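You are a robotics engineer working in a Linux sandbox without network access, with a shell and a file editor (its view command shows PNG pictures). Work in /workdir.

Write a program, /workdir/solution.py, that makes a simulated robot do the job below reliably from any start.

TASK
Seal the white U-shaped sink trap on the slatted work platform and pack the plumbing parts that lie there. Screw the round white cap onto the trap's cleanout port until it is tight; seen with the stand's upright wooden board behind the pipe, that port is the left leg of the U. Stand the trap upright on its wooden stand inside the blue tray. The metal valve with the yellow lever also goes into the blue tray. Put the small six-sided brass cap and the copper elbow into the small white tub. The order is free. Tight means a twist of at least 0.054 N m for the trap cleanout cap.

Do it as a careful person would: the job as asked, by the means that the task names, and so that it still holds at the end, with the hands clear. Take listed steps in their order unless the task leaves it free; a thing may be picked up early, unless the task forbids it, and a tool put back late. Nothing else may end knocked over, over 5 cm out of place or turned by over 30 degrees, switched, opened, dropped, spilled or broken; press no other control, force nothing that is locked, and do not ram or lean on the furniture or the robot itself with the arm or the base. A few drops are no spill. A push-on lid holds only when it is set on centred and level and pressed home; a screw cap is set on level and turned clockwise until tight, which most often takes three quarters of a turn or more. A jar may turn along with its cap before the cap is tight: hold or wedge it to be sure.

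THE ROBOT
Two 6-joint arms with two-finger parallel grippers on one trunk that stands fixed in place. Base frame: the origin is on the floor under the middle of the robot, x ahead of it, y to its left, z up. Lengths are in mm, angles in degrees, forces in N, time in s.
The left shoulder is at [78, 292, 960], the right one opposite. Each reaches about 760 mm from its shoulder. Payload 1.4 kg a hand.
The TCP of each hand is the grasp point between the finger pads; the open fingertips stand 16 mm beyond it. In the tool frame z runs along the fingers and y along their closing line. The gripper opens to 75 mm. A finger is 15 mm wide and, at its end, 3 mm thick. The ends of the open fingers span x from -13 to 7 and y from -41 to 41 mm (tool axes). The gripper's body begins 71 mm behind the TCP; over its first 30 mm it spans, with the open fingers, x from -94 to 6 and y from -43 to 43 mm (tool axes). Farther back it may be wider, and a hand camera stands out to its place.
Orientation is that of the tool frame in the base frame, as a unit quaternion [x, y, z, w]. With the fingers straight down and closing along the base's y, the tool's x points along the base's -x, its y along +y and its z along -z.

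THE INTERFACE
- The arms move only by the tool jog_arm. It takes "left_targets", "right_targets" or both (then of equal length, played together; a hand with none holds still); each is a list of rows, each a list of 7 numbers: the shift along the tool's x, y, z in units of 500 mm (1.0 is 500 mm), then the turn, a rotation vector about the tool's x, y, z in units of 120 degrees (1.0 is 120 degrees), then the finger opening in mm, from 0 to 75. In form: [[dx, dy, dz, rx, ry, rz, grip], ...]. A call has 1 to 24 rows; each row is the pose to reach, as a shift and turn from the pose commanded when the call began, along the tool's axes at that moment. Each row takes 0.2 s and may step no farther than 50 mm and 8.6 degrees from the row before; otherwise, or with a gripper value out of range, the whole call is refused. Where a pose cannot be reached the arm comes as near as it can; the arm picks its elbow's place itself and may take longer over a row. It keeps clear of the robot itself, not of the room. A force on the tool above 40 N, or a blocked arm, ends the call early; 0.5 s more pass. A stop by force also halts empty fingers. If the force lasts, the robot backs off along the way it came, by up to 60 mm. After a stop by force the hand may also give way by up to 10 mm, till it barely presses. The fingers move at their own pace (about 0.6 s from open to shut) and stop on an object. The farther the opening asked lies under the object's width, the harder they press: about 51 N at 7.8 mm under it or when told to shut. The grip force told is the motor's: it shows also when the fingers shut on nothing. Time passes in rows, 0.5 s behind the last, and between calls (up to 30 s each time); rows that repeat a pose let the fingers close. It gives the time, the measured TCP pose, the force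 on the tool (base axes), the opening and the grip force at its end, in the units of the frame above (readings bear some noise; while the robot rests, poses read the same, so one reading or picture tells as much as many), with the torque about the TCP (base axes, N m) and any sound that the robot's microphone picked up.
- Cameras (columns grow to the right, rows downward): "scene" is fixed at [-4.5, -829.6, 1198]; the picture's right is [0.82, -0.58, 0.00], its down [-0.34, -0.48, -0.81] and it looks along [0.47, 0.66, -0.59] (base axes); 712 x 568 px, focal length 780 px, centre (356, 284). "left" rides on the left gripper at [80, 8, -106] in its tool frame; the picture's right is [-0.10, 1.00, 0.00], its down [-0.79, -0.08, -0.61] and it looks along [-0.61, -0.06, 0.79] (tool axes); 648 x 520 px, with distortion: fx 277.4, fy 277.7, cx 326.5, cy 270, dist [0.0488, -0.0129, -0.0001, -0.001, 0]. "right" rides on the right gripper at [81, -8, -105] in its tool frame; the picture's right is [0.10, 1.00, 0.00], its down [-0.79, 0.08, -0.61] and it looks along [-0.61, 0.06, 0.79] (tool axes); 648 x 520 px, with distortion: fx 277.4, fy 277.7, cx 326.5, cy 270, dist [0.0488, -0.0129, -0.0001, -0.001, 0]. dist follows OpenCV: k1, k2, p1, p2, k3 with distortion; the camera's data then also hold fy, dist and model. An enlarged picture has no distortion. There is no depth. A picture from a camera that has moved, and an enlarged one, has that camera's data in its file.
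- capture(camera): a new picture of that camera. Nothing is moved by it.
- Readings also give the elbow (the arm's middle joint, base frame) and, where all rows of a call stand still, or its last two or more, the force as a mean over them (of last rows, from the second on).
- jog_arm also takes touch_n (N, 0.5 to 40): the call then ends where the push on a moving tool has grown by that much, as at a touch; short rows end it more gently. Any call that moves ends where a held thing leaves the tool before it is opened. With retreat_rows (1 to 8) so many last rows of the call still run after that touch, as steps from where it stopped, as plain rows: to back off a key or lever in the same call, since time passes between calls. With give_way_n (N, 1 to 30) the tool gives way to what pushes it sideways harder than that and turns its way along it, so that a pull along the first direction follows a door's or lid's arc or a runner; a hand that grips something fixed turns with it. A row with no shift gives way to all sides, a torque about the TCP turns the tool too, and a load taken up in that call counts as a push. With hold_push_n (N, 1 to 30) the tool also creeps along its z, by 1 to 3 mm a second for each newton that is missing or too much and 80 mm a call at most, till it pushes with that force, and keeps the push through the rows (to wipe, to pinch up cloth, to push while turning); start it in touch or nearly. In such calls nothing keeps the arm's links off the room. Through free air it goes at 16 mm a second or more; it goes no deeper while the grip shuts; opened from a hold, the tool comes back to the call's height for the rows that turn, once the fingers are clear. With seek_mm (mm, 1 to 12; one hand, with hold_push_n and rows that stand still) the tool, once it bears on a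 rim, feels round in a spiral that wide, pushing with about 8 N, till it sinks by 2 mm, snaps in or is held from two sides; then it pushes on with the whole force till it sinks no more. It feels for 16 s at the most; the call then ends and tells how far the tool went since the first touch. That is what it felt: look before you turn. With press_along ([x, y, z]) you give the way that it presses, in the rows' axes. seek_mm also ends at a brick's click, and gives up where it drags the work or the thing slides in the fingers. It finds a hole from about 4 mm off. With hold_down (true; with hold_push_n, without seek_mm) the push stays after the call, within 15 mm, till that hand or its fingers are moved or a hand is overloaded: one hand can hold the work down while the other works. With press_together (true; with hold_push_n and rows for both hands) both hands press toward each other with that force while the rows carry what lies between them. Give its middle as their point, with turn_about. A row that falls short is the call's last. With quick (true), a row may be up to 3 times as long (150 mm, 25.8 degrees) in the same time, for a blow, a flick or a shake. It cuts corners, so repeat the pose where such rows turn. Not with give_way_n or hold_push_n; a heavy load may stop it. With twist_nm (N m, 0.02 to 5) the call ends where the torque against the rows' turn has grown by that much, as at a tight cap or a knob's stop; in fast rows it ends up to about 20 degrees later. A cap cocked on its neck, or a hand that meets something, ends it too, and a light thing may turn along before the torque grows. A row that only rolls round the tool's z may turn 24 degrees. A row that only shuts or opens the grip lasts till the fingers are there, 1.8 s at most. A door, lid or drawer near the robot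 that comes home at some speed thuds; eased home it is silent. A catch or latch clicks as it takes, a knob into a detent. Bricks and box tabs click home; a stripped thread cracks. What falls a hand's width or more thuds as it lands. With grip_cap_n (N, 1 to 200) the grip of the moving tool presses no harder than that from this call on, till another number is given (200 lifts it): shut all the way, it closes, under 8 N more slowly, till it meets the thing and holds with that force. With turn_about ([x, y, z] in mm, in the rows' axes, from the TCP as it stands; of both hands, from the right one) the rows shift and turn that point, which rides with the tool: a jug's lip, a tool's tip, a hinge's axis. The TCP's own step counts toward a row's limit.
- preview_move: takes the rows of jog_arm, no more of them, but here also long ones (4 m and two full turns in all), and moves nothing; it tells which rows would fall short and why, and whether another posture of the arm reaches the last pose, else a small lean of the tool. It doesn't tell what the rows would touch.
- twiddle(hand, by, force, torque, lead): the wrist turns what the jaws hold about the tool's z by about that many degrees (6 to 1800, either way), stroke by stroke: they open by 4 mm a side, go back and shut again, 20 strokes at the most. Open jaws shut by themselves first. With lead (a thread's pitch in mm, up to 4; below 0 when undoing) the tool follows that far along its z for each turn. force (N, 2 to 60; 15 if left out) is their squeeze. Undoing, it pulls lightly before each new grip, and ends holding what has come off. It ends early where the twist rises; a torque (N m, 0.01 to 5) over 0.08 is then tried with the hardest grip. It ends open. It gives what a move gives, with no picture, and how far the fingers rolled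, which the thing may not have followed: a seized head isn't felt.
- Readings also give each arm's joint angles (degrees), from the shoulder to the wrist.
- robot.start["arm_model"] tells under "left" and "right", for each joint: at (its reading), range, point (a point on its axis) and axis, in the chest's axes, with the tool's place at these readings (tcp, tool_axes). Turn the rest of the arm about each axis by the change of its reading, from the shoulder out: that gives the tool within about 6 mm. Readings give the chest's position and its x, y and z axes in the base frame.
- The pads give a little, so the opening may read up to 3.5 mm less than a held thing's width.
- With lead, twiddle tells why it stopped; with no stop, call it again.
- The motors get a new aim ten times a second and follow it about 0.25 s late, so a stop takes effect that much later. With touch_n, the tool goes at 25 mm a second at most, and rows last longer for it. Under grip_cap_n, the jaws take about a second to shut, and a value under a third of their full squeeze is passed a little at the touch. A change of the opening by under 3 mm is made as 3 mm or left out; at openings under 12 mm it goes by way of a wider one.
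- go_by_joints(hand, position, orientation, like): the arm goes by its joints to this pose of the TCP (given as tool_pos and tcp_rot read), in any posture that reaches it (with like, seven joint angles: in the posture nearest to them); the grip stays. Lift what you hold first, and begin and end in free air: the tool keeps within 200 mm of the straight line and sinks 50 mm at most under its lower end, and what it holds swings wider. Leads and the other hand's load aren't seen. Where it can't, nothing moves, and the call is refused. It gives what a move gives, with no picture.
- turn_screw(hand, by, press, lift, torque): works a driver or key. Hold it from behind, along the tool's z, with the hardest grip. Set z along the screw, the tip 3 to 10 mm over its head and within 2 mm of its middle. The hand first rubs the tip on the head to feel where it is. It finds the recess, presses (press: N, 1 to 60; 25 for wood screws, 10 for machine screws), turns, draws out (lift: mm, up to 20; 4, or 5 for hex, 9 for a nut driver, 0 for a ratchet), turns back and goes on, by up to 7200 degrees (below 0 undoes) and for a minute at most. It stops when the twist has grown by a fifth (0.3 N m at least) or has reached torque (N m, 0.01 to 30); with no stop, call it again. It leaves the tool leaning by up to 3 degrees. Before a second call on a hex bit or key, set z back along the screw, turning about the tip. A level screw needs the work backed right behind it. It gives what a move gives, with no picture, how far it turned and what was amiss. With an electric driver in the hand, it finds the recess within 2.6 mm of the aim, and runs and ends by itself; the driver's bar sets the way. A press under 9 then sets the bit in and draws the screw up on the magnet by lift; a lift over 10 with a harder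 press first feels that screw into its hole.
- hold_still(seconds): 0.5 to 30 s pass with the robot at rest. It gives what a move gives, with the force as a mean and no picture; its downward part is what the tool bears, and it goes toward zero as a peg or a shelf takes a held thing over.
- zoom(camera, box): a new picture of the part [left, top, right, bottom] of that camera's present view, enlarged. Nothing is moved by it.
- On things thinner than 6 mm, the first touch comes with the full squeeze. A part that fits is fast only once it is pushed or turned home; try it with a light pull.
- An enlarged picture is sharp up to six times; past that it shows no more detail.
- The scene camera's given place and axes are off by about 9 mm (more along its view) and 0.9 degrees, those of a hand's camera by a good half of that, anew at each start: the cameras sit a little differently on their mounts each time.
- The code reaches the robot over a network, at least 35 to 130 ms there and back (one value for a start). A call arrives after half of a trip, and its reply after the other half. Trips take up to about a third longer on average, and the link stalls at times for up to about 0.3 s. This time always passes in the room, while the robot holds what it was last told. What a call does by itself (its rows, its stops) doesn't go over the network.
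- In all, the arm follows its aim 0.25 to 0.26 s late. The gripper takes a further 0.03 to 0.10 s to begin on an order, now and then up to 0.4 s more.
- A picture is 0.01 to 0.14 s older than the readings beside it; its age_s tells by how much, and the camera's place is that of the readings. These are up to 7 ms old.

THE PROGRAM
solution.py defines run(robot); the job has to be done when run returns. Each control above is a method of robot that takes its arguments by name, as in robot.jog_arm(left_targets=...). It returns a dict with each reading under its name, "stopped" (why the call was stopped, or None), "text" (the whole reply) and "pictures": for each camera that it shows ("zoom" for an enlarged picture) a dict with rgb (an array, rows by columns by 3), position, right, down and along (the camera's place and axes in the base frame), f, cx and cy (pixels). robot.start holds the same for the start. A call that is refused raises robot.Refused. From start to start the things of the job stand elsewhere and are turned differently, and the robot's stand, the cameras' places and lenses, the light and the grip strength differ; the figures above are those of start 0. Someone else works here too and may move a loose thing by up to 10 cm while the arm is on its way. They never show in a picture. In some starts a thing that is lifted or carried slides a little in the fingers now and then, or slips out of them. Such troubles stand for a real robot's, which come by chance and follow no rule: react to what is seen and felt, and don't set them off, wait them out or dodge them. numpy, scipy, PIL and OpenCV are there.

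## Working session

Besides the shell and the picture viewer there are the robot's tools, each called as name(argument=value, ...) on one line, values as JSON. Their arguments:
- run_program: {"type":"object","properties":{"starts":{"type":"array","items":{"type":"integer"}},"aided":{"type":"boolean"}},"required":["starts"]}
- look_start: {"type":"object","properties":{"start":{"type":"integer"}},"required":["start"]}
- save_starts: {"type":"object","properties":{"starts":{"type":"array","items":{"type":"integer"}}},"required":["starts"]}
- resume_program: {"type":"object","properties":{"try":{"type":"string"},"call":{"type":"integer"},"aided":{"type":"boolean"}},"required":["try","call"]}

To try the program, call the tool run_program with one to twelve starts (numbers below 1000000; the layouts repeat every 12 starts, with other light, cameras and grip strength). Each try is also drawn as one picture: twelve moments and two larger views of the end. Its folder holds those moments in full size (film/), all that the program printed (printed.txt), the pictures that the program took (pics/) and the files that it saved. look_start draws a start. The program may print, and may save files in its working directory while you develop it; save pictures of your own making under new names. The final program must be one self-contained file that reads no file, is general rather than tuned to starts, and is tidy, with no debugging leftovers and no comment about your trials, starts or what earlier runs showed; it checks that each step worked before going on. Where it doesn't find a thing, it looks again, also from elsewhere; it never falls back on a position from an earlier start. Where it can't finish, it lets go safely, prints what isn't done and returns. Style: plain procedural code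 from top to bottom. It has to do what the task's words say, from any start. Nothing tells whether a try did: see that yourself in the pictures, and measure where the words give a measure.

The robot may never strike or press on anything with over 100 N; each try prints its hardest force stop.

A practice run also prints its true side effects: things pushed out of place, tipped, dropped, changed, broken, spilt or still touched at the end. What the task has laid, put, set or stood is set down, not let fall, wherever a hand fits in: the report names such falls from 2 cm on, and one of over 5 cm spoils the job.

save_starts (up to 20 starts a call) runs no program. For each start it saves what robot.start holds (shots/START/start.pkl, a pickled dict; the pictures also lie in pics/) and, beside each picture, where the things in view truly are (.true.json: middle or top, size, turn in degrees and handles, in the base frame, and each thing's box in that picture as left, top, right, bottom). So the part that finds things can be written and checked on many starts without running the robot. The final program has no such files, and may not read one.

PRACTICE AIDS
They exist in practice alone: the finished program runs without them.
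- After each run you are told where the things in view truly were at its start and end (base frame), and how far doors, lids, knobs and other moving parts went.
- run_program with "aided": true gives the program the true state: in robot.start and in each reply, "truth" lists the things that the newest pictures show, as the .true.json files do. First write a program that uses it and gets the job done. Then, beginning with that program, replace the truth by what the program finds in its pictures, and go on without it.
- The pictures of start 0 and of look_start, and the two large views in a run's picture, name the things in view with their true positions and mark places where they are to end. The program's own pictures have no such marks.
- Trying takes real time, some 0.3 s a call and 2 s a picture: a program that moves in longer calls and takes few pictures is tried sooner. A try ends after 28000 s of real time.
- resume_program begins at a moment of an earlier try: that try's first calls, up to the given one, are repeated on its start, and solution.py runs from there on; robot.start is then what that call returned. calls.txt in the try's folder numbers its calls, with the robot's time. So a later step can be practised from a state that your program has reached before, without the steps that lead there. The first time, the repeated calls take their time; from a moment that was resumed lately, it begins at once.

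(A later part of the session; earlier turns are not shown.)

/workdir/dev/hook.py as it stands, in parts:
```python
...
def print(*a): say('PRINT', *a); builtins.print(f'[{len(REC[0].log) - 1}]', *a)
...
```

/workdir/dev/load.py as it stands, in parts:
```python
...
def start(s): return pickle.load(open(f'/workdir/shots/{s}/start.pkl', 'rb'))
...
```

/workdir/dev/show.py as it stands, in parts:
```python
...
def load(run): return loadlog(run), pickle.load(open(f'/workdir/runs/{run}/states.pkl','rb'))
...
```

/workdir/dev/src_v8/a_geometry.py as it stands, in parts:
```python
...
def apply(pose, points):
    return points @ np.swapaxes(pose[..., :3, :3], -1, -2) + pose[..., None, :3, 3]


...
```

run_program(starts=[124,125,126,127,128,129,130,131,132,133,134,135])

```text
start 124: the program ran to its end; ended at 527 s after 244 calls; force stops 0; side effects: none; picture: runs/047_start124/film.png
truly, at the start (base frame, mm): sink trap middle [499.0, -101.0, 565.0], turned -102.0 degrees; parts tray top [425.0, -307.0, 503.0], turned 3.0 degrees; brass test cap middle [508.0, 75.0, 510.0], turned 35.0 degrees; small white tub middle [556.0, 376.0, 525.0], turned -149.0 degrees; copper elbow middle [443.0, 380.0, 512.0], turned 140.0 degrees; ball valve middle [639.0, 58.0, 522.0], turned 179.0 degrees; parts tray middle [425.0, -307.0, 530.0], turned 3.0 degrees; trap cleanout cap middle [420.0, 30.0, 509.0], turned 0.0 degrees; work platform middle [503.0, -51.0, 460.0], turned 90.0 degrees; ball valve lever middle [624.0, 58.0, 548.0], turned to -0.0 degrees (shut 90.0, open 0.0)
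truly, at the end (base frame, mm): sink trap middle [394.0, -295.0, 569.0], turned 3.0 degrees; parts tray top [425.0, -307.0, 503.0], turned 2.0 degrees; brass test cap middle [578.0, 389.0, 514.0], turned 90.0 degrees; small white tub middle [556.0, 376.0, 525.0], turned -150.0 degrees; copper elbow middle [542.0, 360.0, 516.0], turned 31.0 degrees; ball valve middle [498.0, -304.0, 526.0], turned -101.0 degrees; parts tray middle [425.0, -307.0, 530.0], turned 2.0 degrees; trap cleanout cap middle [386.0, -296.0, 643.0], turned -178.0 degrees; ball valve lever middle [495.0, -319.0, 552.0], turned to 0.0 degrees (shut 90.0, open 0.0)
truly, parts that move: ball valve lever turns from 90 (shut) to 0 (open) degrees: -0 at the start, -0 to -0 on the way, 0 at the end; work platform far legs turns from 0 (shut) to 104 (open) degrees: -0 at the start, -0 to -0 on the way, -0 at the end; slim return base door turns from 0 (shut) to 105 (open) degrees: 0 at the start, 0 to 0 on the way, 0 at the end; inner pantry tall left door turns from 0 (shut) to 95 (open) degrees: 0 at the start, 0 to 0 on the way, 0 at the end; inner pantry tall right door turns from 0 (shut) to 95 (open) degrees: 0 at the start, 0 to 0 on the way, 0 at the end; work platform near legs turns from 0 (shut) to 104 (open) degrees: -0 at the start, -0 to -0 on the way, -0 at the end
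Trouble: the left arm is held up (it stays far from its command)
Trouble: the left arm is held up (it stays far from its command)
All done.

start 125: the program ran to its end; ended at 484 s after 226 calls; force stops 0; side effects: none; picture: runs/047_start125/film.png
truly, at the start (base frame, mm): sink trap middle [595.0, -106.0, 565.0], turned 110.0 degrees; parts tray top [466.0, -370.0, 503.0], turned 117.0 degrees; brass test cap middle [359.0, 85.0, 510.0], turned 110.0 degrees; small white tub middle [618.0, 257.0, 525.0], turned -114.0 degrees; copper elbow middle [376.0, 165.0, 512.0], turned -124.0 degrees; ball valve middle [523.0, 100.0, 522.0], turned -137.0 degrees; parts tray middle [466.0, -370.0, 530.0], turned 117.0 degrees; ball valve lever middle [512.0, 90.0, 548.0], turned to 0.0 degrees (shut 90.0, open 0.0); trap cleanout cap middle [420.0, 30.0, 509.0], turned 0.0 degrees; work platform middle [503.0, -51.0, 460.0], turned 90.0 degrees
truly, at the end (base frame, mm): sink trap middle [467.0, -346.0, 569.0], turned -64.0 degrees; parts tray top [466.0, -370.0, 503.0], turned 116.0 degrees; brass test cap middle [628.0, 274.0, 514.0], turned -138.0 degrees; small white tub middle [618.0, 257.0, 525.0], turned -114.0 degrees; copper elbow middle [606.0, 242.0, 516.0], turned 140.0 degrees; ball valve middle [516.0, -430.0, 526.0], turned -168.0 degrees; parts tray middle [466.0, -370.0, 530.0], turned 116.0 degrees; trap cleanout cap middle [463.0, -339.0, 643.0], turned -94.0 degrees; ball valve lever middle [502.0, -433.0, 552.0], turned to 0.0 degrees (shut 90.0, open 0.0)
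truly, parts that move: ball valve lever turns from 90 (shut) to 0 (open) degrees: 0 at the start, 0 to 0 on the way, 0 at the end; work platform far legs turns from 0 (shut) to 104 (open) degrees: -0 at the start, -0 to -0 on the way, -0 at the end; inner pantry tall left door turns from 0 (shut) to 95 (open) degrees: 0 at the start, 0 to 0 on the way, 0 at the end; inner pantry tall right door turns from 0 (shut) to 95 (open) degrees: 0 at the start, 0 to 0 on the way, 0 at the end; work platform near legs turns from 0 (shut) to 104 (open) degrees: -0 at the start, -0 to -0 on the way, -0 at the end; outer pantry tall left door turns from 0 (shut) to 95 (open) degrees: 0 at the start, 0 to 0 on the way, 0 at the end
All done.

start 126: the program ran to its end; ended at 499 s after 238 calls; force stops 0; side effects: none; picture: runs/047_start126/film.png
truly, at the start (base frame, mm): sink trap middle [514.0, -152.0, 565.0], turned 117.0 degrees; parts tray top [518.0, -398.0, 503.0], turned 172.0 degrees; brass test cap middle [510.0, 91.0, 510.0], turned 110.0 degrees; small white tub middle [526.0, 272.0, 525.0], turned 33.0 degrees; copper elbow middle [371.0, 230.0, 512.0], turned -153.0 degrees; ball valve middle [634.0, 32.0, 522.0], turned -2.0 degrees; parts tray middle [518.0, -398.0, 530.0], turned 172.0 degrees; trap cleanout cap middle [420.0, 30.0, 509.0], turned 0.0 degrees; work platform middle [503.0, -51.0, 460.0], turned 90.0 degrees
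truly, at the end (base frame, mm): sink trap middle [552.0, -415.0, 569.0], turned 170.0 degrees; parts tray top [518.0, -398.0, 503.0], turned 172.0 degrees; brass test cap middle [548.0, 293.0, 514.0], turned 154.0 degrees; small white tub middle [527.0, 272.0, 525.0], turned 33.0 degrees; copper elbow middle [512.0, 269.0, 516.0], turned 123.0 degrees; ball valve middle [442.0, -372.0, 526.0], turned -96.0 degrees; parts tray middle [518.0, -398.0, 530.0], turned 172.0 degrees; ball valve lever middle [441.0, -387.0, 552.0], turned to 0.0 degrees (shut 90.0, open 0.0); trap cleanout cap middle [559.0, -416.0, 643.0], turned -145.0 degrees
truly, parts that move: ball valve lever turns from 90 (shut) to 0 (open) degrees: 0 at the start, 0 to 0 on the way, 0 at the end; work platform far legs turns from 0 (shut) to 104 (open) degrees: -0 at the start, -0 to -0 on the way, -0 at the end; inner pantry tall right door turns from 0 (shut) to 95 (open) degrees: 0 at the start, 0 to 0 on the way, 0 at the end; work platform near legs turns from 0 (shut) to 104 (open) degrees: -0 at the start, -0 to -0 on the way, -0 at the end
All done.

start 127: the program ran to its end; ended at 616 s after 267 calls; force stops 0; side effects: none; picture: runs/047_start127/film.png
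truly, at the start (base frame, mm): sink trap middle [463.0, -151.0, 565.0], turned -106.0 degrees; parts tray top [644.0, -340.0, 503.0], turned 179.0 degrees; brass test cap middle [511.0, 80.0, 510.0], turned 71.0 degrees; small white tub middle [631.0, 307.0, 525.0], turned 31.0 degrees; copper elbow middle [485.0, 183.0, 512.0], turned 54.0 degrees; ball valve middle [663.0, 61.0, 522.0], turned -121.0 degrees; parts tray middle [644.0, -340.0, 530.0], turned 179.0 degrees; trap cleanout cap middle [470.0, -20.0, 509.0], turned 0.0 degrees; ball valve lever middle [655.0, 48.0, 548.0], turned to 0.0 degrees (shut 90.0, open 0.0); work platform middle [553.0, -101.0, 460.0], turned 90.0 degrees
truly, at the end (base frame, mm): sink trap middle [669.0, -349.0, 569.0], turned 179.0 degrees; parts tray top [641.0, -339.0, 503.0], turned 179.0 degrees; brass test cap middle [636.0, 280.0, 517.0], turned 37.0 degrees; small white tub middle [631.0, 307.0, 525.0], turned 30.0 degrees; copper elbow middle [641.0, 305.0, 517.0], turned 120.0 degrees; ball valve middle [569.0, -320.0, 526.0], turned -120.0 degrees; parts tray middle [641.0, -339.0, 530.0], turned 179.0 degrees; ball valve lever middle [562.0, -333.0, 552.0], turned to 0.0 degrees (shut 90.0, open 0.0)
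truly, parts that move: ball valve lever turns from 90 (shut) to 0 (open) degrees: 0 at the start, 0 to 0 on the way, 0 at the end; work platform far legs turns from 0 (shut) to 104 (open) degrees: -0 at the start, -0 to -0 on the way, -0 at the end; inner pantry tall left door turns from 0 (shut) to 95 (open) degrees: 0 at the start, 0 to 0 on the way, 0 at the end; inner pantry tall right door turns from 0 (shut) to 95 (open) degrees: 0 at the start, 0 to 0 on the way, 0 at the end; outer pantry tall left door turns from 0 (shut) to 95 (open) degrees: 0 at the start, 0 to 0 on the way, 0 at the end; outer pantry tall right door turns from 0 (shut) to 95 (open) degrees: 0 at the start, 0 to 0 on the way, 0 at the end
Trouble: no arm can take the elbow to its place
Trouble: the elbow is not where it was
All done.

start 128: the program ran to its end; ended at 488 s after 232 calls; force stops 0; side effects: none; picture: runs/047_start128/film.png
truly, at the start (base frame, mm): sink trap middle [501.0, -59.0, 565.0], turned -76.0 degrees; parts tray top [556.0, -377.0, 503.0], turned 115.0 degrees; brass test cap middle [362.0, 195.0, 510.0], turned -170.0 degrees; small white tub middle [555.0, 302.0, 525.0], turned -110.0 degrees; copper elbow middle [444.0, 212.0, 512.0], turned -148.0 degrees; ball valve middle [583.0, 105.0, 522.0], turned 32.0 degrees; parts tray middle [556.0, -377.0, 530.0], turned 115.0 degrees; trap cleanout cap middle [420.0, 80.0, 509.0], turned 0.0 degrees; ball valve lever middle [596.0, 113.0, 548.0], turned to 0.0 degrees (shut 90.0, open 0.0); work platform middle [503.0, -1.0, 460.0], turned 90.0 degrees
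truly, at the end (base frame, mm): sink trap middle [544.0, -352.0, 569.0], turned -63.0 degrees; brass test cap middle [554.0, 328.0, 514.0], turned -110.0 degrees; small white tub middle [554.0, 302.0, 525.0], turned -110.0 degrees; copper elbow middle [553.0, 288.0, 516.0], turned 160.0 degrees; ball valve middle [598.0, -443.0, 526.0], turned 9.0 degrees; parts tray middle [556.0, -377.0, 530.0], turned 115.0 degrees; trap cleanout cap middle [541.0, -345.0, 643.0], turned 71.0 degrees
truly, parts that move: ball valve lever turns from 90 (shut) to 0 (open) degrees: 0 at the start, 0 to 0 on the way, 0 at the end; work platform far legs turns from 0 (shut) to 104 (open) degrees: -0 at the start, -0 to -0 on the way, -0 at the end; work platform near legs turns from 0 (shut) to 104 (open) degrees: -0 at the start, -0 to -0 on the way, -0 at the end; outer pantry tall right door turns from 0 (shut) to 95 (open) degrees: 0 at the start, 0 to 0 on the way, 0 at the end
All done.

start 129: the program ran to its end; ended at 427 s after 206 calls; force stops 0; side effects: none; picture: runs/047_start129/film.png
truly, at the start (base frame, mm): sink trap middle [550.0, -98.0, 565.0], turned 65.0 degrees; parts tray top [428.0, -443.0, 503.0], turned 73.0 degrees; brass test cap middle [412.0, 53.0, 510.0], turned 144.0 degrees; small white tub middle [488.0, 199.0, 525.0], turned 89.0 degrees; copper elbow middle [406.0, 175.0, 512.0], turned -5.0 degrees; ball valve middle [489.0, 100.0, 522.0], turned -176.0 degrees; parts tray middle [428.0, -443.0, 530.0], turned 73.0 degrees; ball valve lever middle [474.0, 99.0, 548.0], turned to 0.0 degrees (shut 90.0, open 0.0); trap cleanout cap middle [420.0, -20.0, 509.0], turned 0.0 degrees; work platform middle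 [503.0, -101.0, 460.0], turned 90.0 degrees
truly, at the end (base frame, mm): sink trap middle [430.0, -421.0, 569.0], turned -107.0 degrees; parts tray top [428.0, -443.0, 503.0], turned 74.0 degrees; brass test cap middle [487.0, 173.0, 514.0], turned -31.0 degrees; small white tub middle [488.0, 199.0, 525.0], turned 89.0 degrees; copper elbow middle [495.0, 219.0, 516.0], turned -1.0 degrees; ball valve middle [424.0, -527.0, 526.0], turned 148.0 degrees; parts tray middle [428.0, -443.0, 530.0], turned 74.0 degrees; trap cleanout cap middle [432.0, -414.0, 643.0], turned 74.0 degrees; ball valve lever middle [411.0, -519.0, 552.0], turned to 0.0 degrees (shut 90.0, open 0.0)
truly, parts that move: ball valve lever turns from 90 (shut) to 0 (open) degrees: 0 at the start, 0 to 0 on the way, 0 at the end; work platform far legs turns from 0 (shut) to 104 (open) degrees: -0 at the start, -0 to -0 on the way, -0 at the end; work platform near legs turns from 0 (shut) to 104 (open) degrees: -0 at the start, -0 to -0 on the way, -0 at the end
All done.

start 130: the program ran to its end; ended at 543 s after 246 calls; force stops 0; side effects: none; picture: runs/047_start130/film.png
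truly, at the start (base frame, mm): sink trap middle [511.0, -105.0, 565.0], turned 42.0 degrees; parts tray top [536.0, -336.0, 503.0], turned 8.0 degrees; brass test cap middle [304.0, 196.0, 510.0], turned -27.0 degrees; small white tub middle [413.0, 278.0, 525.0], turned -27.0 degrees; copper elbow middle [375.0, 108.0, 512.0], turned -129.0 degrees; ball valve middle [563.0, 92.0, 522.0], turned -157.0 degrees; parts tray middle [536.0, -336.0, 530.0], turned 8.0 degrees; ball valve lever middle [549.0, 86.0, 548.0], turned to -0.0 degrees (shut 90.0, open 0.0); work platform middle [453.0, -101.0, 460.0], turned 90.0 degrees; trap cleanout cap middle [370.0, -20.0, 509.0], turned 0.0 degrees
truly, at the end (base frame, mm): sink trap middle [579.0, -327.0, 569.0], turned 22.0 degrees; parts tray top [536.0, -336.0, 503.0], turned 8.0 degrees; brass test cap middle [434.0, 270.0, 514.0], turned 33.0 degrees; small white tub middle [413.0, 278.0, 525.0], turned -27.0 degrees; copper elbow middle [396.0, 290.0, 516.0], turned 46.0 degrees; ball valve middle [474.0, -352.0, 526.0], turned -68.0 degrees; parts tray middle [536.0, -336.0, 530.0], turned 8.0 degrees; ball valve lever middle [479.0, -366.0, 552.0], turned to 0.0 degrees (shut 90.0, open 0.0); trap cleanout cap middle [572.0, -329.0, 643.0], turned 157.0 degrees
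truly, parts that move: ball valve lever turns from 90 (shut) to 0 (open) degrees: -0 at the start, -0 to -0 on the way, 0 at the end; work platform far legs turns from 0 (shut) to 104 (open) degrees: -0 at the start, -0 to -0 on the way, -0 at the end; inner pantry tall right door turns from 0 (shut) to 95 (open) degrees: 0 at the start, 0 to 0 on the way, 0 at the end; inner pantry tall left door turns from 0 (shut) to 95 (open) degrees: 0 at the start, 0 to 0 on the way, 0 at the end; outer pantry tall left door turns from 0 (shut) to 95 (open) degrees: 0 at the start, 0 to 0 on the way, 0 at the end
Trouble: the valve has to be taken another way
All done.

start 131: the program ran to its end; ended at 529 s after 244 calls; force stops 0; side effects: none; picture: runs/047_start131/film.png
truly, at the start (base frame, mm): sink trap middle [385.0, -116.0, 565.0], turned -12.0 degrees; parts tray top [479.0, -328.0, 503.0], turned 13.0 degrees; brass test cap middle [305.0, 124.0, 510.0], turned -97.0 degrees; small white tub middle [345.0, 264.0, 525.0], turned 0.0 degrees; copper elbow middle [335.0, 377.0, 513.0], turned 46.0 degrees; ball valve middle [549.0, 153.0, 522.0], turned 98.0 degrees; parts tray middle [479.0, -328.0, 530.0], turned 13.0 degrees; ball valve lever middle [547.0, 168.0, 548.0], turned to 0.0 degrees (shut 90.0, open 0.0); trap cleanout cap middle [370.0, 30.0, 509.0], turned 0.0 degrees; work platform middle [453.0, -51.0, 460.0], turned 90.0 degrees
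truly, at the end (base frame, mm): sink trap middle [510.0, -331.0, 569.0], turned -168.0 degrees; parts tray top [479.0, -328.0, 503.0], turned 13.0 degrees; brass test cap middle [318.0, 264.0, 514.0], turned -120.0 degrees; small white tub middle [345.0, 264.0, 525.0], turned 0.0 degrees; copper elbow middle [362.0, 269.0, 516.0], turned 180.0 degrees; ball valve middle [411.0, -352.0, 526.0], turned 88.0 degrees; parts tray middle [479.0, -328.0, 530.0], turned 13.0 degrees; ball valve lever middle [412.0, -337.0, 552.0], turned to 0.0 degrees (shut 90.0, open 0.0); trap cleanout cap middle [517.0, -330.0, 643.0], turned 57.0 degrees
truly, parts that move: ball valve lever turns from 90 (shut) to 0 (open) degrees: 0 at the start, 0 to 0 on the way, 0 at the end; work platform far legs turns from 0 (shut) to 104 (open) degrees: -0 at the start, -0 to -0 on the way, -0 at the end; inner pantry tall right door turns from 0 (shut) to 95 (open) degrees: 0 at the start, 0 to 0 on the way, 0 at the end; work platform near legs turns from 0 (shut) to 104 (open) degrees: -0 at the start, -0 to -0 on the way, -0 at the end; outer pantry tall left door turns from 0 (shut) to 95 (open) degrees: 0 at the start, 0 to 0 on the way, 0 at the end
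Trouble: the valve has slipped out
All done.

start 132: the program ran to its end; ended at 522 s after 234 calls; force stops 0; side effects: none; picture: runs/047_start132/film.png
truly, at the start (base frame, mm): sink trap middle [451.0, -105.0, 565.0], turned -79.0 degrees; parts tray top [581.0, -391.0, 503.0], turned -78.0 degrees; brass test cap middle [356.0, 226.0, 510.0], turned 83.0 degrees; small white tub middle [636.0, 260.0, 525.0], turned 179.0 degrees; copper elbow middle [371.0, 144.0, 512.0], turned -54.0 degrees; ball valve middle [564.0, 124.0, 522.0], turned -19.0 degrees; parts tray middle [581.0, -391.0, 530.0], turned -78.0 degrees; work platform middle [503.0, -51.0, 460.0], turned 90.0 degrees; trap cleanout cap middle [420.0, 30.0, 509.0], turned 0.0 degrees; ball valve lever middle [578.0, 119.0, 548.0], turned to 0.0 degrees (shut 90.0, open 0.0)
truly, at the end (base frame, mm): sink trap middle [579.0, -362.0, 569.0], turned -79.0 degrees; brass test cap middle [647.0, 260.0, 514.0], turned 119.0 degrees; small white tub middle [634.0, 260.0, 525.0], turned 179.0 degrees; copper elbow middle [610.0, 266.0, 516.0], turned -113.0 degrees; ball valve middle [598.0, -464.0, 526.0], turned -4.0 degrees; parts tray middle [581.0, -391.0, 530.0], turned -78.0 degrees; trap cleanout cap middle [578.0, -355.0, 643.0], turned 141.0 degrees
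truly, parts that move: ball valve lever turns from 90 (shut) to 0 (open) degrees: 0 at the start, 0 to 0 on the way, 0 at the end; work platform far legs turns from 0 (shut) to 104 (open) degrees: -0 at the start, -0 to -0 on the way, -0 at the end; inner pantry tall left door turns from 0 (shut) to 95 (open) degrees: 0 at the start, 0 to 0 on the way, 0 at the end; inner pantry tall right door turns from 0 (shut) to 95 (open) degrees: 0 at the start, 0 to 0 on the way, 0 at the end; work platform near legs turns from 0 (shut) to 104 (open) degrees: -0 at the start, -0 to -0 on the way, -0 at the end; outer pantry tall right door turns from 0 (shut) to 95 (open) degrees: 0 at the start, 0 to 0 on the way, 0 at the end; outer pantry tall left door turns from 0 (shut) to 95 (open) degrees: 0 at the start, 0 to 0 on the way, 0 at the end
All done.

start 133: the program ran to its end; ended at 595 s after 257 calls; force stops 0; side effects: none; picture: runs/047_start133/film.png
truly, at the start (base frame, mm): sink trap middle [541.0, -108.0, 565.0], turned -69.0 degrees; parts tray top [583.0, -265.0, 503.0], turned -178.0 degrees; brass test cap middle [452.0, 134.0, 510.0], turned -178.0 degrees; small white tub middle [594.0, 250.0, 525.0], turned 141.0 degrees; copper elbow middle [469.0, 357.0, 513.0], turned -169.0 degrees; ball valve middle [565.0, 50.0, 522.0], turned 56.0 degrees; parts tray middle [583.0, -265.0, 530.0], turned -178.0 degrees; trap cleanout cap middle [420.0, 30.0, 509.0], turned 0.0 degrees; ball valve lever middle [573.0, 62.0, 548.0], turned to 0.0 degrees (shut 90.0, open 0.0); work platform middle [503.0, -51.0, 460.0], turned 90.0 degrees
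truly, at the end (base frame, mm): sink trap middle [616.0, -256.0, 569.0], turned 2.0 degrees; parts tray top [583.0, -265.0, 503.0], turned -178.0 degrees; brass test cap middle [615.0, 232.0, 514.0], turned 81.0 degrees; small white tub middle [594.0, 250.0, 525.0], turned 141.0 degrees; copper elbow middle [582.0, 261.0, 516.0], turned -39.0 degrees; ball valve middle [511.0, -273.0, 526.0], turned 80.0 degrees; parts tray middle [583.0, -265.0, 530.0], turned -178.0 degrees; ball valve lever middle [513.0, -258.0, 552.0], turned to 0.0 degrees (shut 90.0, open 0.0); trap cleanout cap middle [608.0, -257.0, 643.0], turned -178.0 degrees
truly, parts that move: ball valve lever turns from 90 (shut) to 0 (open) degrees: 0 at the start, 0 to 0 on the way, 0 at the end; work platform far legs turns from 0 (shut) to 104 (open) degrees: -0 at the start, -0 to -0 on the way, -0 at the end; inner pantry tall left door turns from 0 (shut) to 95 (open) degrees: 0 at the start, 0 to 0 on the way, 0 at the end; inner pantry tall right door turns from 0 (shut) to 95 (open) degrees: 0 at the start, 0 to 0 on the way, 0 at the end; outer pantry tall left door turns from 0 (shut) to 95 (open) degrees: 0 at the start, 0 to 0 on the way, 0 at the end
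Trouble: the valve has to be taken another way
All done.

start 134: the program ran to its end; ended at 648 s after 291 calls; force stops 0; side effects: none; picture: runs/047_start134/film.png
truly, at the start (base frame, mm): sink trap middle [568.0, -11.0, 565.0], turned 150.0 degrees; parts tray top [472.0, -216.0, 503.0], turned -170.0 degrees; brass test cap middle [544.0, 198.0, 510.0], turned 82.0 degrees; small white tub middle [583.0, 405.0, 525.0], turned 108.0 degrees; copper elbow middle [444.0, 351.0, 512.0], turned -161.0 degrees; ball valve middle [526.0, 130.0, 522.0], turned -18.0 degrees; parts tray middle [472.0, -216.0, 530.0], turned -170.0 degrees; ball valve lever middle [540.0, 125.0, 548.0], turned to 0.0 degrees (shut 90.0, open 0.0); trap cleanout cap middle [420.0, 80.0, 509.0], turned 0.0 degrees; work platform middle [503.0, -1.0, 460.0], turned 90.0 degrees
truly, at the end (base frame, mm): sink trap middle [501.0, -218.0, 569.0], turned -170.0 degrees; parts tray top [472.0, -216.0, 503.0], turned -170.0 degrees; brass test cap middle [591.0, 385.0, 514.0], turned 136.0 degrees; small white tub middle [583.0, 405.0, 525.0], turned 108.0 degrees; copper elbow middle [573.0, 420.0, 516.0], turned -57.0 degrees; ball valve middle [400.0, -228.0, 526.0], turned -96.0 degrees; parts tray middle [472.0, -216.0, 530.0], turned -170.0 degrees; ball valve lever middle [398.0, -243.0, 552.0], turned to 0.0 degrees (shut 90.0, open 0.0); trap cleanout cap middle [509.0, -217.0, 643.0], turned -133.0 degrees
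truly, parts that move: ball valve lever turns from 90 (shut) to 0 (open) degrees: 0 at the start, 0 to 0 on the way, 0 at the end; work platform far legs turns from 0 (shut) to 104 (open) degrees: -0 at the start, -0 to -0 on the way, -0 at the end; slim return base door turns from 0 (shut) to 105 (open) degrees: 0 at the start, 0 to 0 on the way, 0 at the end; inner pantry tall left door turns from 0 (shut) to 95 (open) degrees: 0 at the start, 0 to 0 on the way, 0 at the end; inner pantry tall right door turns from 0 (shut) to 95 (open) degrees: 0 at the start, 0 to 0 on the way, 0 at the end
Trouble: the brass cap has to be taken another way
All done.

start 135: the program ran to its end; ended at 631 s after 267 calls; force stops 0; side effects: none; picture: runs/047_start135/film.png
truly, at the start (base frame, mm): sink trap middle [425.0, -57.0, 565.0], turned -98.0 degrees; parts tray top [554.0, -365.0, 503.0], turned -18.0 degrees; brass test cap middle [436.0, 229.0, 510.0], turned -55.0 degrees; small white tub middle [561.0, 353.0, 525.0], turned -30.0 degrees; copper elbow middle [369.0, 318.0, 512.0], turned 41.0 degrees; ball valve middle [589.0, 174.0, 522.0], turned -167.0 degrees; parts tray middle [554.0, -365.0, 530.0], turned -18.0 degrees; trap cleanout cap middle [420.0, 80.0, 509.0], turned 0.0 degrees; ball valve lever middle [575.0, 171.0, 548.0], turned to 0.0 degrees (shut 90.0, open 0.0); work platform middle [503.0, -1.0, 460.0], turned 90.0 degrees
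truly, at the end (base frame, mm): sink trap middle [575.0, -380.0, 569.0], turned 162.0 degrees; parts tray top [554.0, -365.0, 503.0], turned -18.0 degrees; brass test cap middle [578.0, 343.0, 514.0], turned -89.0 degrees; small white tub middle [560.0, 353.0, 525.0], turned -30.0 degrees; copper elbow middle [540.0, 360.0, 516.0], turned -16.0 degrees; ball valve middle [477.0, -321.0, 526.0], turned 85.0 degrees; parts tray middle [554.0, -365.0, 530.0], turned -18.0 degrees; ball valve lever middle [479.0, -306.0, 552.0], turned to 0.0 degrees (shut 90.0, open 0.0); trap cleanout cap middle [582.0, -383.0, 643.0], turned 171.0 degrees
truly, parts that move: ball valve lever turns from 90 (shut) to 0 (open) degrees: 0 at the start, 0 to 0 on the way, 0 at the end; work platform far legs turns from 0 (shut) to 104 (open) degrees: -0 at the start, -0 to -0 on the way, -0 at the end; inner pantry tall left door turns from 0 (shut) to 95 (open) degrees: 0 at the start, 0 to 0 on the way, 0 at the end; inner pantry tall right door turns from 0 (shut) to 95 (open) degrees: 0 at the start, 0 to 0 on the way, 0 at the end; work platform near legs turns from 0 (shut) to 104 (open) degrees: -0 at the start, -0 to -0 on the way, -0 at the end; outer pantry tall right door turns from 0 (shut) to 95 (open) degrees: 0 at the start, 0 to 0 on the way, 0 at the end
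Trouble: the valve is not where it was
All done.
```

View /workdir/runs/047_start127/film.png

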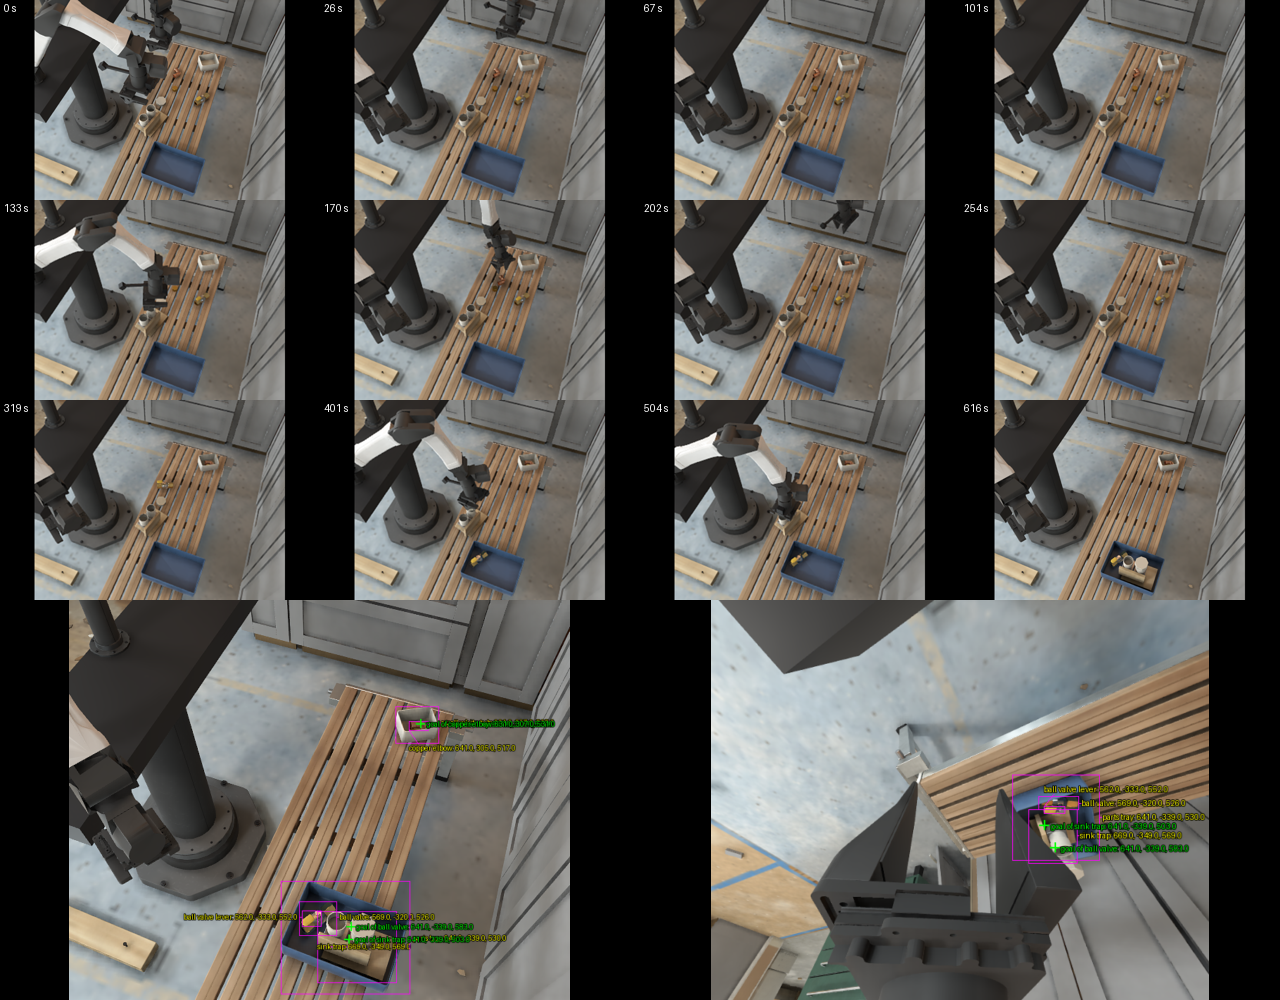

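```bash
cd /workdir; grep -n "go_by" runs/047_start124/calls.txt; awk '{print}' runs/047_start124/calls.txt | sed -n 1,130p | awk '{printf "%s:%s:%s ", $1,$2,substr($4,1,3)}'; echo; ls runs/047_start124/pics | grep png | head -60 | tr '\n' ' '; echo; ls runs/047_start127/pics | grep png | tail -14 | tr '\n' ' '
```

```text
1:1 0.8 s go_by_joints
3:3 2.9 s go_by_joints
10:10 20.2 s go_by_joints
12:12 22.3 s go_by_joints
81:81 184.5 s go_by_joints
89:89 212.9 s go_by_joints
1:0.8:go_ 2:2.0:jog 3:2.9:go_ 4:3.0:cap 5:6.1:jog 6:6.2:cap 7:13.1:jog 8:13.2:cap 9:19.4:jog 10:20.2:go_ 11:21.4:jog 12:22.3:go_ 13:22.4:cap 14:25.1:jog 15:25.2:cap 16:29.2:jog 17:29.2:cap 18:34.9:jog 19:45.1:jog 20:48.5:jog 21:50.6:jog 22:50.7:cap 23:52.7:jog 24:55.1:jog 25:56.5:jog 26:58.2:jog 27:60.0:jog 28:65.4:jog 29:66.8:jog 30:66.8:cap 31:68.8:jog 32:70.0:jog 33:73.0:jog 34:75.5:jog 35:77.5:jog 36:80.5:jog 37:83.3:jog 38:84.8:jog 39:84.9:cap 40:87.7:jog 41:91.7:jog 42:93.8:jog 43:93.9:cap 44:95.8:jog 45:98.2:jog 46:99.5:jog 47:101.3:jog 48:102.9:jog 49:107.1:jog 50:107.1:cap 51:109.2:jog 52:111.7:jog 53:113.3:jog 54:114.7:jog 55:117.1:jog 56:119.6:jog 57:125.0:jog 58:125.1:cap 59:139.8:jog 60:145.4:jog 61:147.6:jog 62:149.7:jog 63:149.8:cap 64:151.8:jog 65:154.7:jog 66:156.1:jog 67:158.6:jog 68:160.1:jog 69:163.5:jog 70:164.8:jog 71:164.9:cap 72:166.9:jog 73:168.5:jog 74:169.7:jog 75:171.4:jog 76:173.8:jog 77:176.5:jog 78:178.9:jog 79:178.9:cap 80:183.2:jog 81:184.5:go_ 82:188.1:jog 83:188.1:cap 84:192.7:jog 85:194.2:jog 86:194.3:cap 87:206.1:jog 88:211.6:jog 89:212.9:go_ 90:216.9:jog 91:217.0:cap 92:222.5:jog 93:225.2:jog 94:225.3:cap 95:237.0:jog 96:242.5:jog 97:244.9:jog 98:247.0:jog 99:247.1:cap 100:249.1:jog 101:251.3:jog 102:252.6:jog 103:254.4:jog 104:257.1:jog 105:262.5:jog 106:263.3:jog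 107:265.3:jog 108:265.3:cap 109:267.5:jog 110:270.3:jog 111:271.8:jog 112:273.0:jog 113:274.2:jog 114:276.6:jog 115:279.0:jog 116:281.0:jog 117:281.1:cap 118:283.5:jog 119:289.0:jog 120:293.0:jog 121:294.4:jog 122:294.4:cap 123:296.3:jog 124:298.7:jog 125:300.1:jog 126:301.8:jog 127:307.6:jog 128:308.5:jog 129:308.6:cap 130:310.7:jog 
000_left.png 000_right.png 000_scene.png 004_right.png 007_right.png 010_right.png 016_left.png 019_left.png 021_left.png 029_left.png 039_left.png 050_left.png 056_left.png 065_left.png 075_left.png 082_left.png 092_left.png 101_left.png 106_left.png 110_left.png 117_left.png 120_right.png 126_right.png 137_right.png 147_right.png 152_right.png 160_right.png 170_right.png 175_right.png 182_right.png 183_right.png 185_right.png 188_right.png 190_right.png 192_right.png 194_right.png 196_right.png 198_right.png 200_right.png 209_right.png 215_right.png 217_right.png 219_right.png 222_right.png 230_right.png 239_right.png 241_right.png 243_right.png 245_right.png 248_right.png 250_right.png 252_right.png 258_right.png 268_right.png 277_right.png 281_left.png 284_right.png 
248_right.png 250_right.png 252_right.png 254_right.png 263_right.png 268_right.png 271_right.png 277_right.png 287_right.png 289_right.png 292_right.png 301_right.png 305_left.png 308_right.png 
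```

```bash
cd /workdir && cmp solution.py dev/solution_v8.py && for p in 101 106 110 117; do python -c "
import json,numpy as np; d=json.load(open('runs/047_start124/pics/${p}_left.json')); print($p,d['position'],np.round(d['along'],2))"; done; python - <<'E'
import cv2,numpy as np
ims=[cv2.imread(f'/workdir/runs/047_start124/pics/{p}_left.png') for p in (101,106,110,117)]
cv2.imwrite('/workdir/m.png',cv2.resize(np.vstack([np.hstack(ims[:2]),np.hstack(ims[2:])]),None,fx=0.7,fy=0.7,interpolation=cv2.INTER_AREA))
E
cat > solution.py <<'E'
def run(robot):
    print(robot.start["text"][:900])
    r = robot.hold_still(seconds=1)
    print({k: v for k, v in r.items() if k.startswith("left")})
E
```

```text
101 [307.1, 38.2, 768.2] [ 0.75  0.39 -0.53]
106 [308.8, 38.2, 770.5] [ 0.75  0.38 -0.53]
110 [189.2, -166.8, 800.3] [ 0.59  0.27 -0.76]
117 [365.4, 246.9, 769.2] [ 0.72 -0.46 -0.52]
```

View /workdir/m.png

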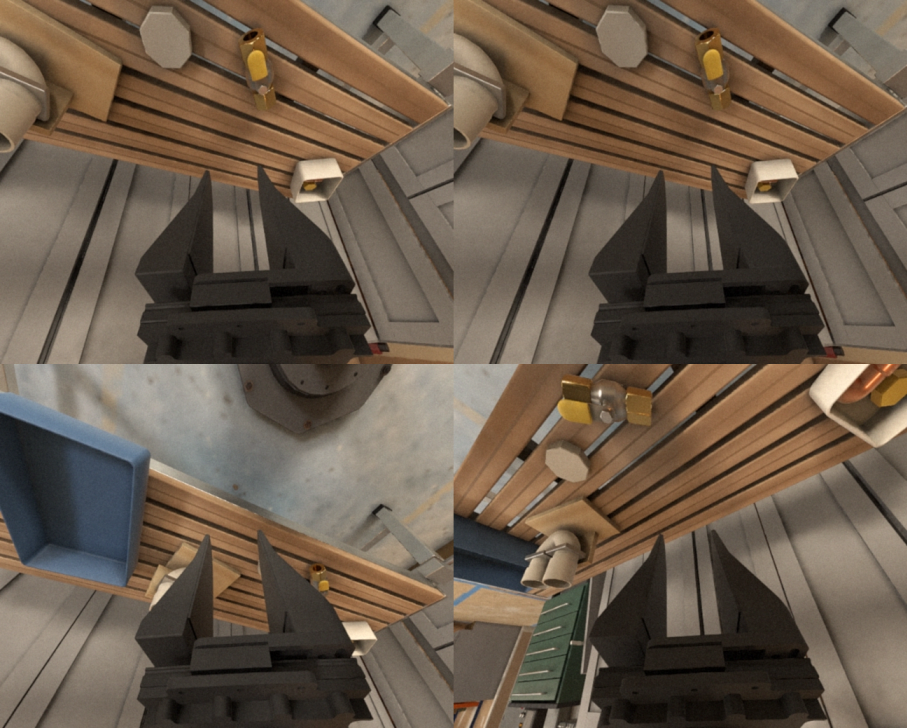

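resume_program(try="047_start124", call=80)

```text
start 124: the program ran to its end; ended at 185 s after 1 calls; force stops 0; side effects: none; picture: runs/048_start124/film.png
truly, at the start (base frame, mm): sink trap middle [499.0, -101.0, 565.0], turned -102.0 degrees; parts tray top [425.0, -307.0, 503.0], turned 3.0 degrees; brass test cap middle [508.0, 75.0, 510.0], turned 35.0 degrees; small white tub middle [556.0, 376.0, 525.0], turned -149.0 degrees; copper elbow middle [443.0, 380.0, 512.0], turned 140.0 degrees; ball valve middle [639.0, 58.0, 522.0], turned 179.0 degrees; parts tray middle [425.0, -307.0, 530.0], turned 3.0 degrees; trap cleanout cap middle [420.0, 30.0, 509.0], turned 0.0 degrees; work platform middle [503.0, -51.0, 460.0], turned 90.0 degrees; ball valve lever middle [624.0, 58.0, 548.0], turned to -0.0 degrees (shut 90.0, open 0.0)
truly, at the end (base frame, mm): sink trap middle [499.0, -101.0, 565.0], turned -102.0 degrees; parts tray top [425.0, -307.0, 503.0], turned 3.0 degrees; brass test cap middle [578.0, 389.0, 514.0], turned 90.0 degrees; small white tub middle [556.0, 376.0, 525.0], turned -150.0 degrees; copper elbow middle [542.0, 360.0, 516.0], turned 31.0 degrees; ball valve middle [407.0, 140.0, 522.0], turned -135.0 degrees; parts tray middle [425.0, -307.0, 530.0], turned 3.0 degrees; trap cleanout cap middle [420.0, 30.0, 509.0], turned 0.0 degrees; ball valve lever middle [397.0, 129.0, 548.0], turned to 0.0 degrees (shut 90.0, open 0.0); work platform middle [503.0, -51.0, 460.0], turned 90.0 degrees
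truly, parts that move: ball valve lever turns from 90 (shut) to 0 (open) degrees: -0 at the start, -0 to -0 on the way, 0 at the end; work platform far legs turns from 0 (shut) to 104 (open) degrees: -0 at the start, -0 to -0 on the way, -0 at the end; slim return base door turns from 0 (shut) to 105 (open) degrees: 0 at the start, 0 to 0 on the way, 0 at the end; inner pantry tall left door turns from 0 (shut) to 95 (open) degrees: 0 at the start, 0 to 0 on the way, 0 at the end; inner pantry tall right door turns from 0 (shut) to 95 (open) degrees: 0 at the start, 0 to 0 on the way, 0 at the end
time_s: 183.2
left_tool_pos: [267.3, -131.0, 698.4]
left_tcp_rot: [-0.273, 0.961, -0.014, 0.027]
left_ft_force: [-2.6, 4.4, 2.0]
left_wrist_torque: [-0.02, -0.07, -0.05]
left_opening: 34.6
left_finger_force: 0.1
left_joint angles: [59.9, 63.1, 0.0, 74.2, 40.4, 92.5, 91.7]
left_elbow: [188.0, 79.0, 1079.0]
left hand out of reach, approached as far as the arm can: row 13 (row 13: the arm would meet the robot's body; short by 18.0 mm and 1.0 degrees)
right_tool_pos: [254.1, -414.1, 831.6]
right_tcp_rot: [0.259, 0.966, -0.006, 0.003]
right_ft_force: [0.3, 1.1, 0.1]
right_wrist_torque: [0.06, 0.01, -0.01]
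right_opening: 74.9
right_finger_force: 0.1
right_joint angles: [-30.0, 9.3, 0.0, 130.4, 39.8, 90.6, 0.0]
right_elbow: [114.1, -331.1, 1221.0]
left joints allow a turn about the tool's z of: [0.0, -20.0]
chest position: [0.2, 0.0, 959.9]
chest axes: [[1.0, 0.0, 0.0], [0.0, 1.0, 0.0], [0.0, 0
{'left_tool_pos': [267.3, -131.0, 698.4], 'left_tcp_rot': [-0.273, 0.961, -0.014, 0.027], 'left_ft_force': [-2.3, 4.4, 1.5], 'left_mean force': [-2.38, 4.71, 1.85], 'left_wrist_torque': [-0.04, -0.09, -0.04], 'left_opening': 34.6, 'left_finger_force': 0.0, 'left_joint angles': [59.9, 63.1, 0.0, 74.1, 40.4, 92.5, 91.7], 'left_elbow': [188.0, 79.0, 1079.0]}
```

resume_program(try="047_start124", call=88)

```text
start 124: the program ran to its end; ended at 213 s after 1 calls; force stops 0; side effects: none; picture: runs/049_start124/film.png
truly, at the start (base frame, mm): sink trap middle [499.0, -101.0, 565.0], turned -102.0 degrees; parts tray top [425.0, -307.0, 503.0], turned 3.0 degrees; brass test cap middle [508.0, 75.0, 510.0], turned 35.0 degrees; small white tub middle [556.0, 376.0, 525.0], turned -149.0 degrees; copper elbow middle [443.0, 380.0, 512.0], turned 140.0 degrees; ball valve middle [639.0, 58.0, 522.0], turned 179.0 degrees; parts tray middle [425.0, -307.0, 530.0], turned 3.0 degrees; trap cleanout cap middle [420.0, 30.0, 509.0], turned 0.0 degrees; work platform middle [503.0, -51.0, 460.0], turned 90.0 degrees; ball valve lever middle [624.0, 58.0, 548.0], turned to -0.0 degrees (shut 90.0, open 0.0)
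truly, at the end (base frame, mm): sink trap middle [499.0, -101.0, 565.0], turned -102.0 degrees; parts tray top [425.0, -307.0, 503.0], turned 3.0 degrees; brass test cap middle [578.0, 389.0, 514.0], turned 90.0 degrees; small white tub middle [556.0, 376.0, 525.0], turned -150.0 degrees; copper elbow middle [542.0, 360.0, 516.0], turned 31.0 degrees; ball valve middle [407.0, 140.0, 522.0], turned -135.0 degrees; parts tray middle [425.0, -307.0, 530.0], turned 3.0 degrees; ball valve lever middle [397.0, 129.0, 548.0], turned to 0.0 degrees (shut 90.0, open 0.0)
truly, parts that move: ball valve lever turns from 90 (shut) to 0 (open) degrees: -0 at the start, -0 to -0 on the way, 0 at the end
time_s: 211.6
left_tool_pos: [370.4, 372.5, 824.2]
left_tcp_rot: [-0.261, 0.965, -0.003, 0.032]
left_ft_force: [4.6, 0.4, -0.7]
left_wrist_torque: [0.04, 0.04, 0.03]
left_opening: 34.6
left_finger_force: 0.1
left_joint angles: [-15.4, 24.9, 0.0, 110.7, 40.7, 89.6, 14.8]
left_elbow: [186.0, 335.0, 1200.0]
right_tool_pos: [253.9, -414.6, 831.6]
right_tcp_rot: [0.26, 0.966, -0.005, 0.004]
right_ft_force: [0.6, 1.5, 0.4]
right_wrist_torque: [0.05, 0.04, -0.03]
right_opening: 52.8
right_finger_force: 0.1
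right_joint angles: [-30.3, 9.3, 0.0, 130.4, 39.7, 90.4, -0.2]
right_elbow: [114.1, -332.1, 1221.0]
left joints allow a turn about the tool's z of: [140.0, -100.0]
chest position: [0.2, 0.0, 959.9]
chest axes: [[1.0, 0.0, 0.0], [0.0, 1.0, 0.0], [0.0, 0.0, 1.0]]
{'left_tool_pos': [370.2, 372.6, 824.1], 'left_tcp_rot': [-0.261, 0.965, -0.003, 0.032], 'left_ft_force': [3.7, 0.4, -1.1], 'left_mean force': [3.69, 0.7, -0.75], 'left_wrist_torque': [0.02, 0.0, 0.02], 'left_opening': 34.6, 'left_finger_force': 0.0, 'left_joint angles': [-15.4, 24.9, 0.0, 110.7, 40.7, 89.6, 14.9], 'left_elbow': [186.0, 335.0, 1200.0]}
```

```bash
cd /workdir && cp dev/solution_v8.py solution.py && cmp solution.py runs/047_start124/solution.py && echo restored
```

```text
restored
```

```bash
cd /workdir && cmp solution.py dev/solution_v8.py && echo "final in place"; cat > /tmp/r.py <<'E'
import pickle,glob,re
n=0
for d in sorted(glob.glob('/workdir/runs/0[2-4]*_*/log.pkl')):
    log=pickle.load(open(d,'rb')); n+=1
    for i,(name,kw,r) in enumerate(log):
        if isinstance(r,dict):
            for l in r.get('text','').splitlines():
                if 'reach' in l or 'short' in l:
                    h='left' if 'left_targets' in kw else 'right'
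                    print(d.split('/')[3],i,name[:3],len(kw.get(h+'_targets',[])),r[h+'_tool_pos'],re.sub(r'.*can: ','',l)[:130])
print(n,'logs')
E
python /tmp/r.py | tail -40
```

```text
final in place
69 logs
```

```bash
cd /workdir && cat > /tmp/r2.py <<'E'
import pickle,glob,numpy as np
from scipy.spatial.transform import Rotation as R
np.set_printoptions(precision=0,suppress=True,linewidth=200)
rows=[]
for d in sorted(glob.glob('/workdir/runs/0[2-4]*_*/log.pkl')):
    for name,kw,r in pickle.load(open(d,'rb')):
        if name=='jog_arm' and isinstance(r,dict):
            h='left' if 'left_targets' in kw else 'right'; a=r[h+'_joint angles']
            cam=np.array(r[h+'_tool_pos'])+R.from_quat(r[h+'_tcp_rot']).apply([80,0,-106])
            rows.append([a[0],a[1],a[3],*cam,np.hypot(*cam[:2]),*r[h+'_tool_pos']])
rows=np.unique(np.array(rows).round(),axis=0)
print('most inward'); print(rows[np.argsort(-rows[:,0])[:8]])
print('camera nearest trunk'); print(rows[np.argsort(rows[:,6])[:8]])
print('camera least x'); print(rows[np.argsort(rows[:,3])[:6]])
E
python /tmp/r2.py
```

```text
most inward
[[  64.  102.   45.  244. -140.  546.  282.  365. -192.  528.]
 [  64.   95.   55.  243. -137.  570.  279.  364. -188.  551.]
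 [  63.   92.   66.  225.  101.  557.  247.  346.  150.  531.]
 [  63.   86.   63.  247. -137.  614.  282.  367. -189.  595.]
 [  63.   84.   74.  226.   98.  593.  246.  346.  148.  567.]
 [  63.   84.   30.  264. -118.  774.  289.  322. -215.  704.]
 [  63.   80.   80.  222.   90.  609.  239.  340.  144.  582.]
 [  63.   80.   80.  220.   93.  607.  239.  340.  143.  581.]]
camera nearest trunk
[[ 36.  62. 124. 204.  74. 677. 217. 296. 109. 588.]
 [ 36.  65. 122. 205.  73. 668. 217. 298. 105. 579.]
 [ 36.  77. 114. 206.  71. 613. 218. 298. 106. 524.]
 [ 36.  77. 114. 207.  70. 613. 218. 298. 106. 524.]
 [ 36.  77. 114. 206.  70. 612. 218. 298. 105. 523.]
 [ 36.  64. 123. 206.  70. 667. 218. 296. 110. 579.]
 [ 36.  73. 117. 205.  72. 633. 218. 297. 106. 543.]
 [ 36.  69. 120. 207.  72. 648. 219. 299. 107. 560.]]
camera least x
[[ -30.    9.  131.  183. -373.  936.  416.  253. -413.  831.]
 [ -30.    9.  131.  183. -373.  937.  416.  253. -414.  832.]
 [ -30.    9.  131.  183.  372.  938.  415.  253.  413.  832.]
 [ -30.   10.  130.  183. -373.  937.  416.  252. -413.  831.]
 [ -30.    9.  130.  184. -372.  939.  415.  253. -413.  833.]
 [ -30.    9.  130.  184.  373.  937.  416.  254.  414.  832.]]
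```

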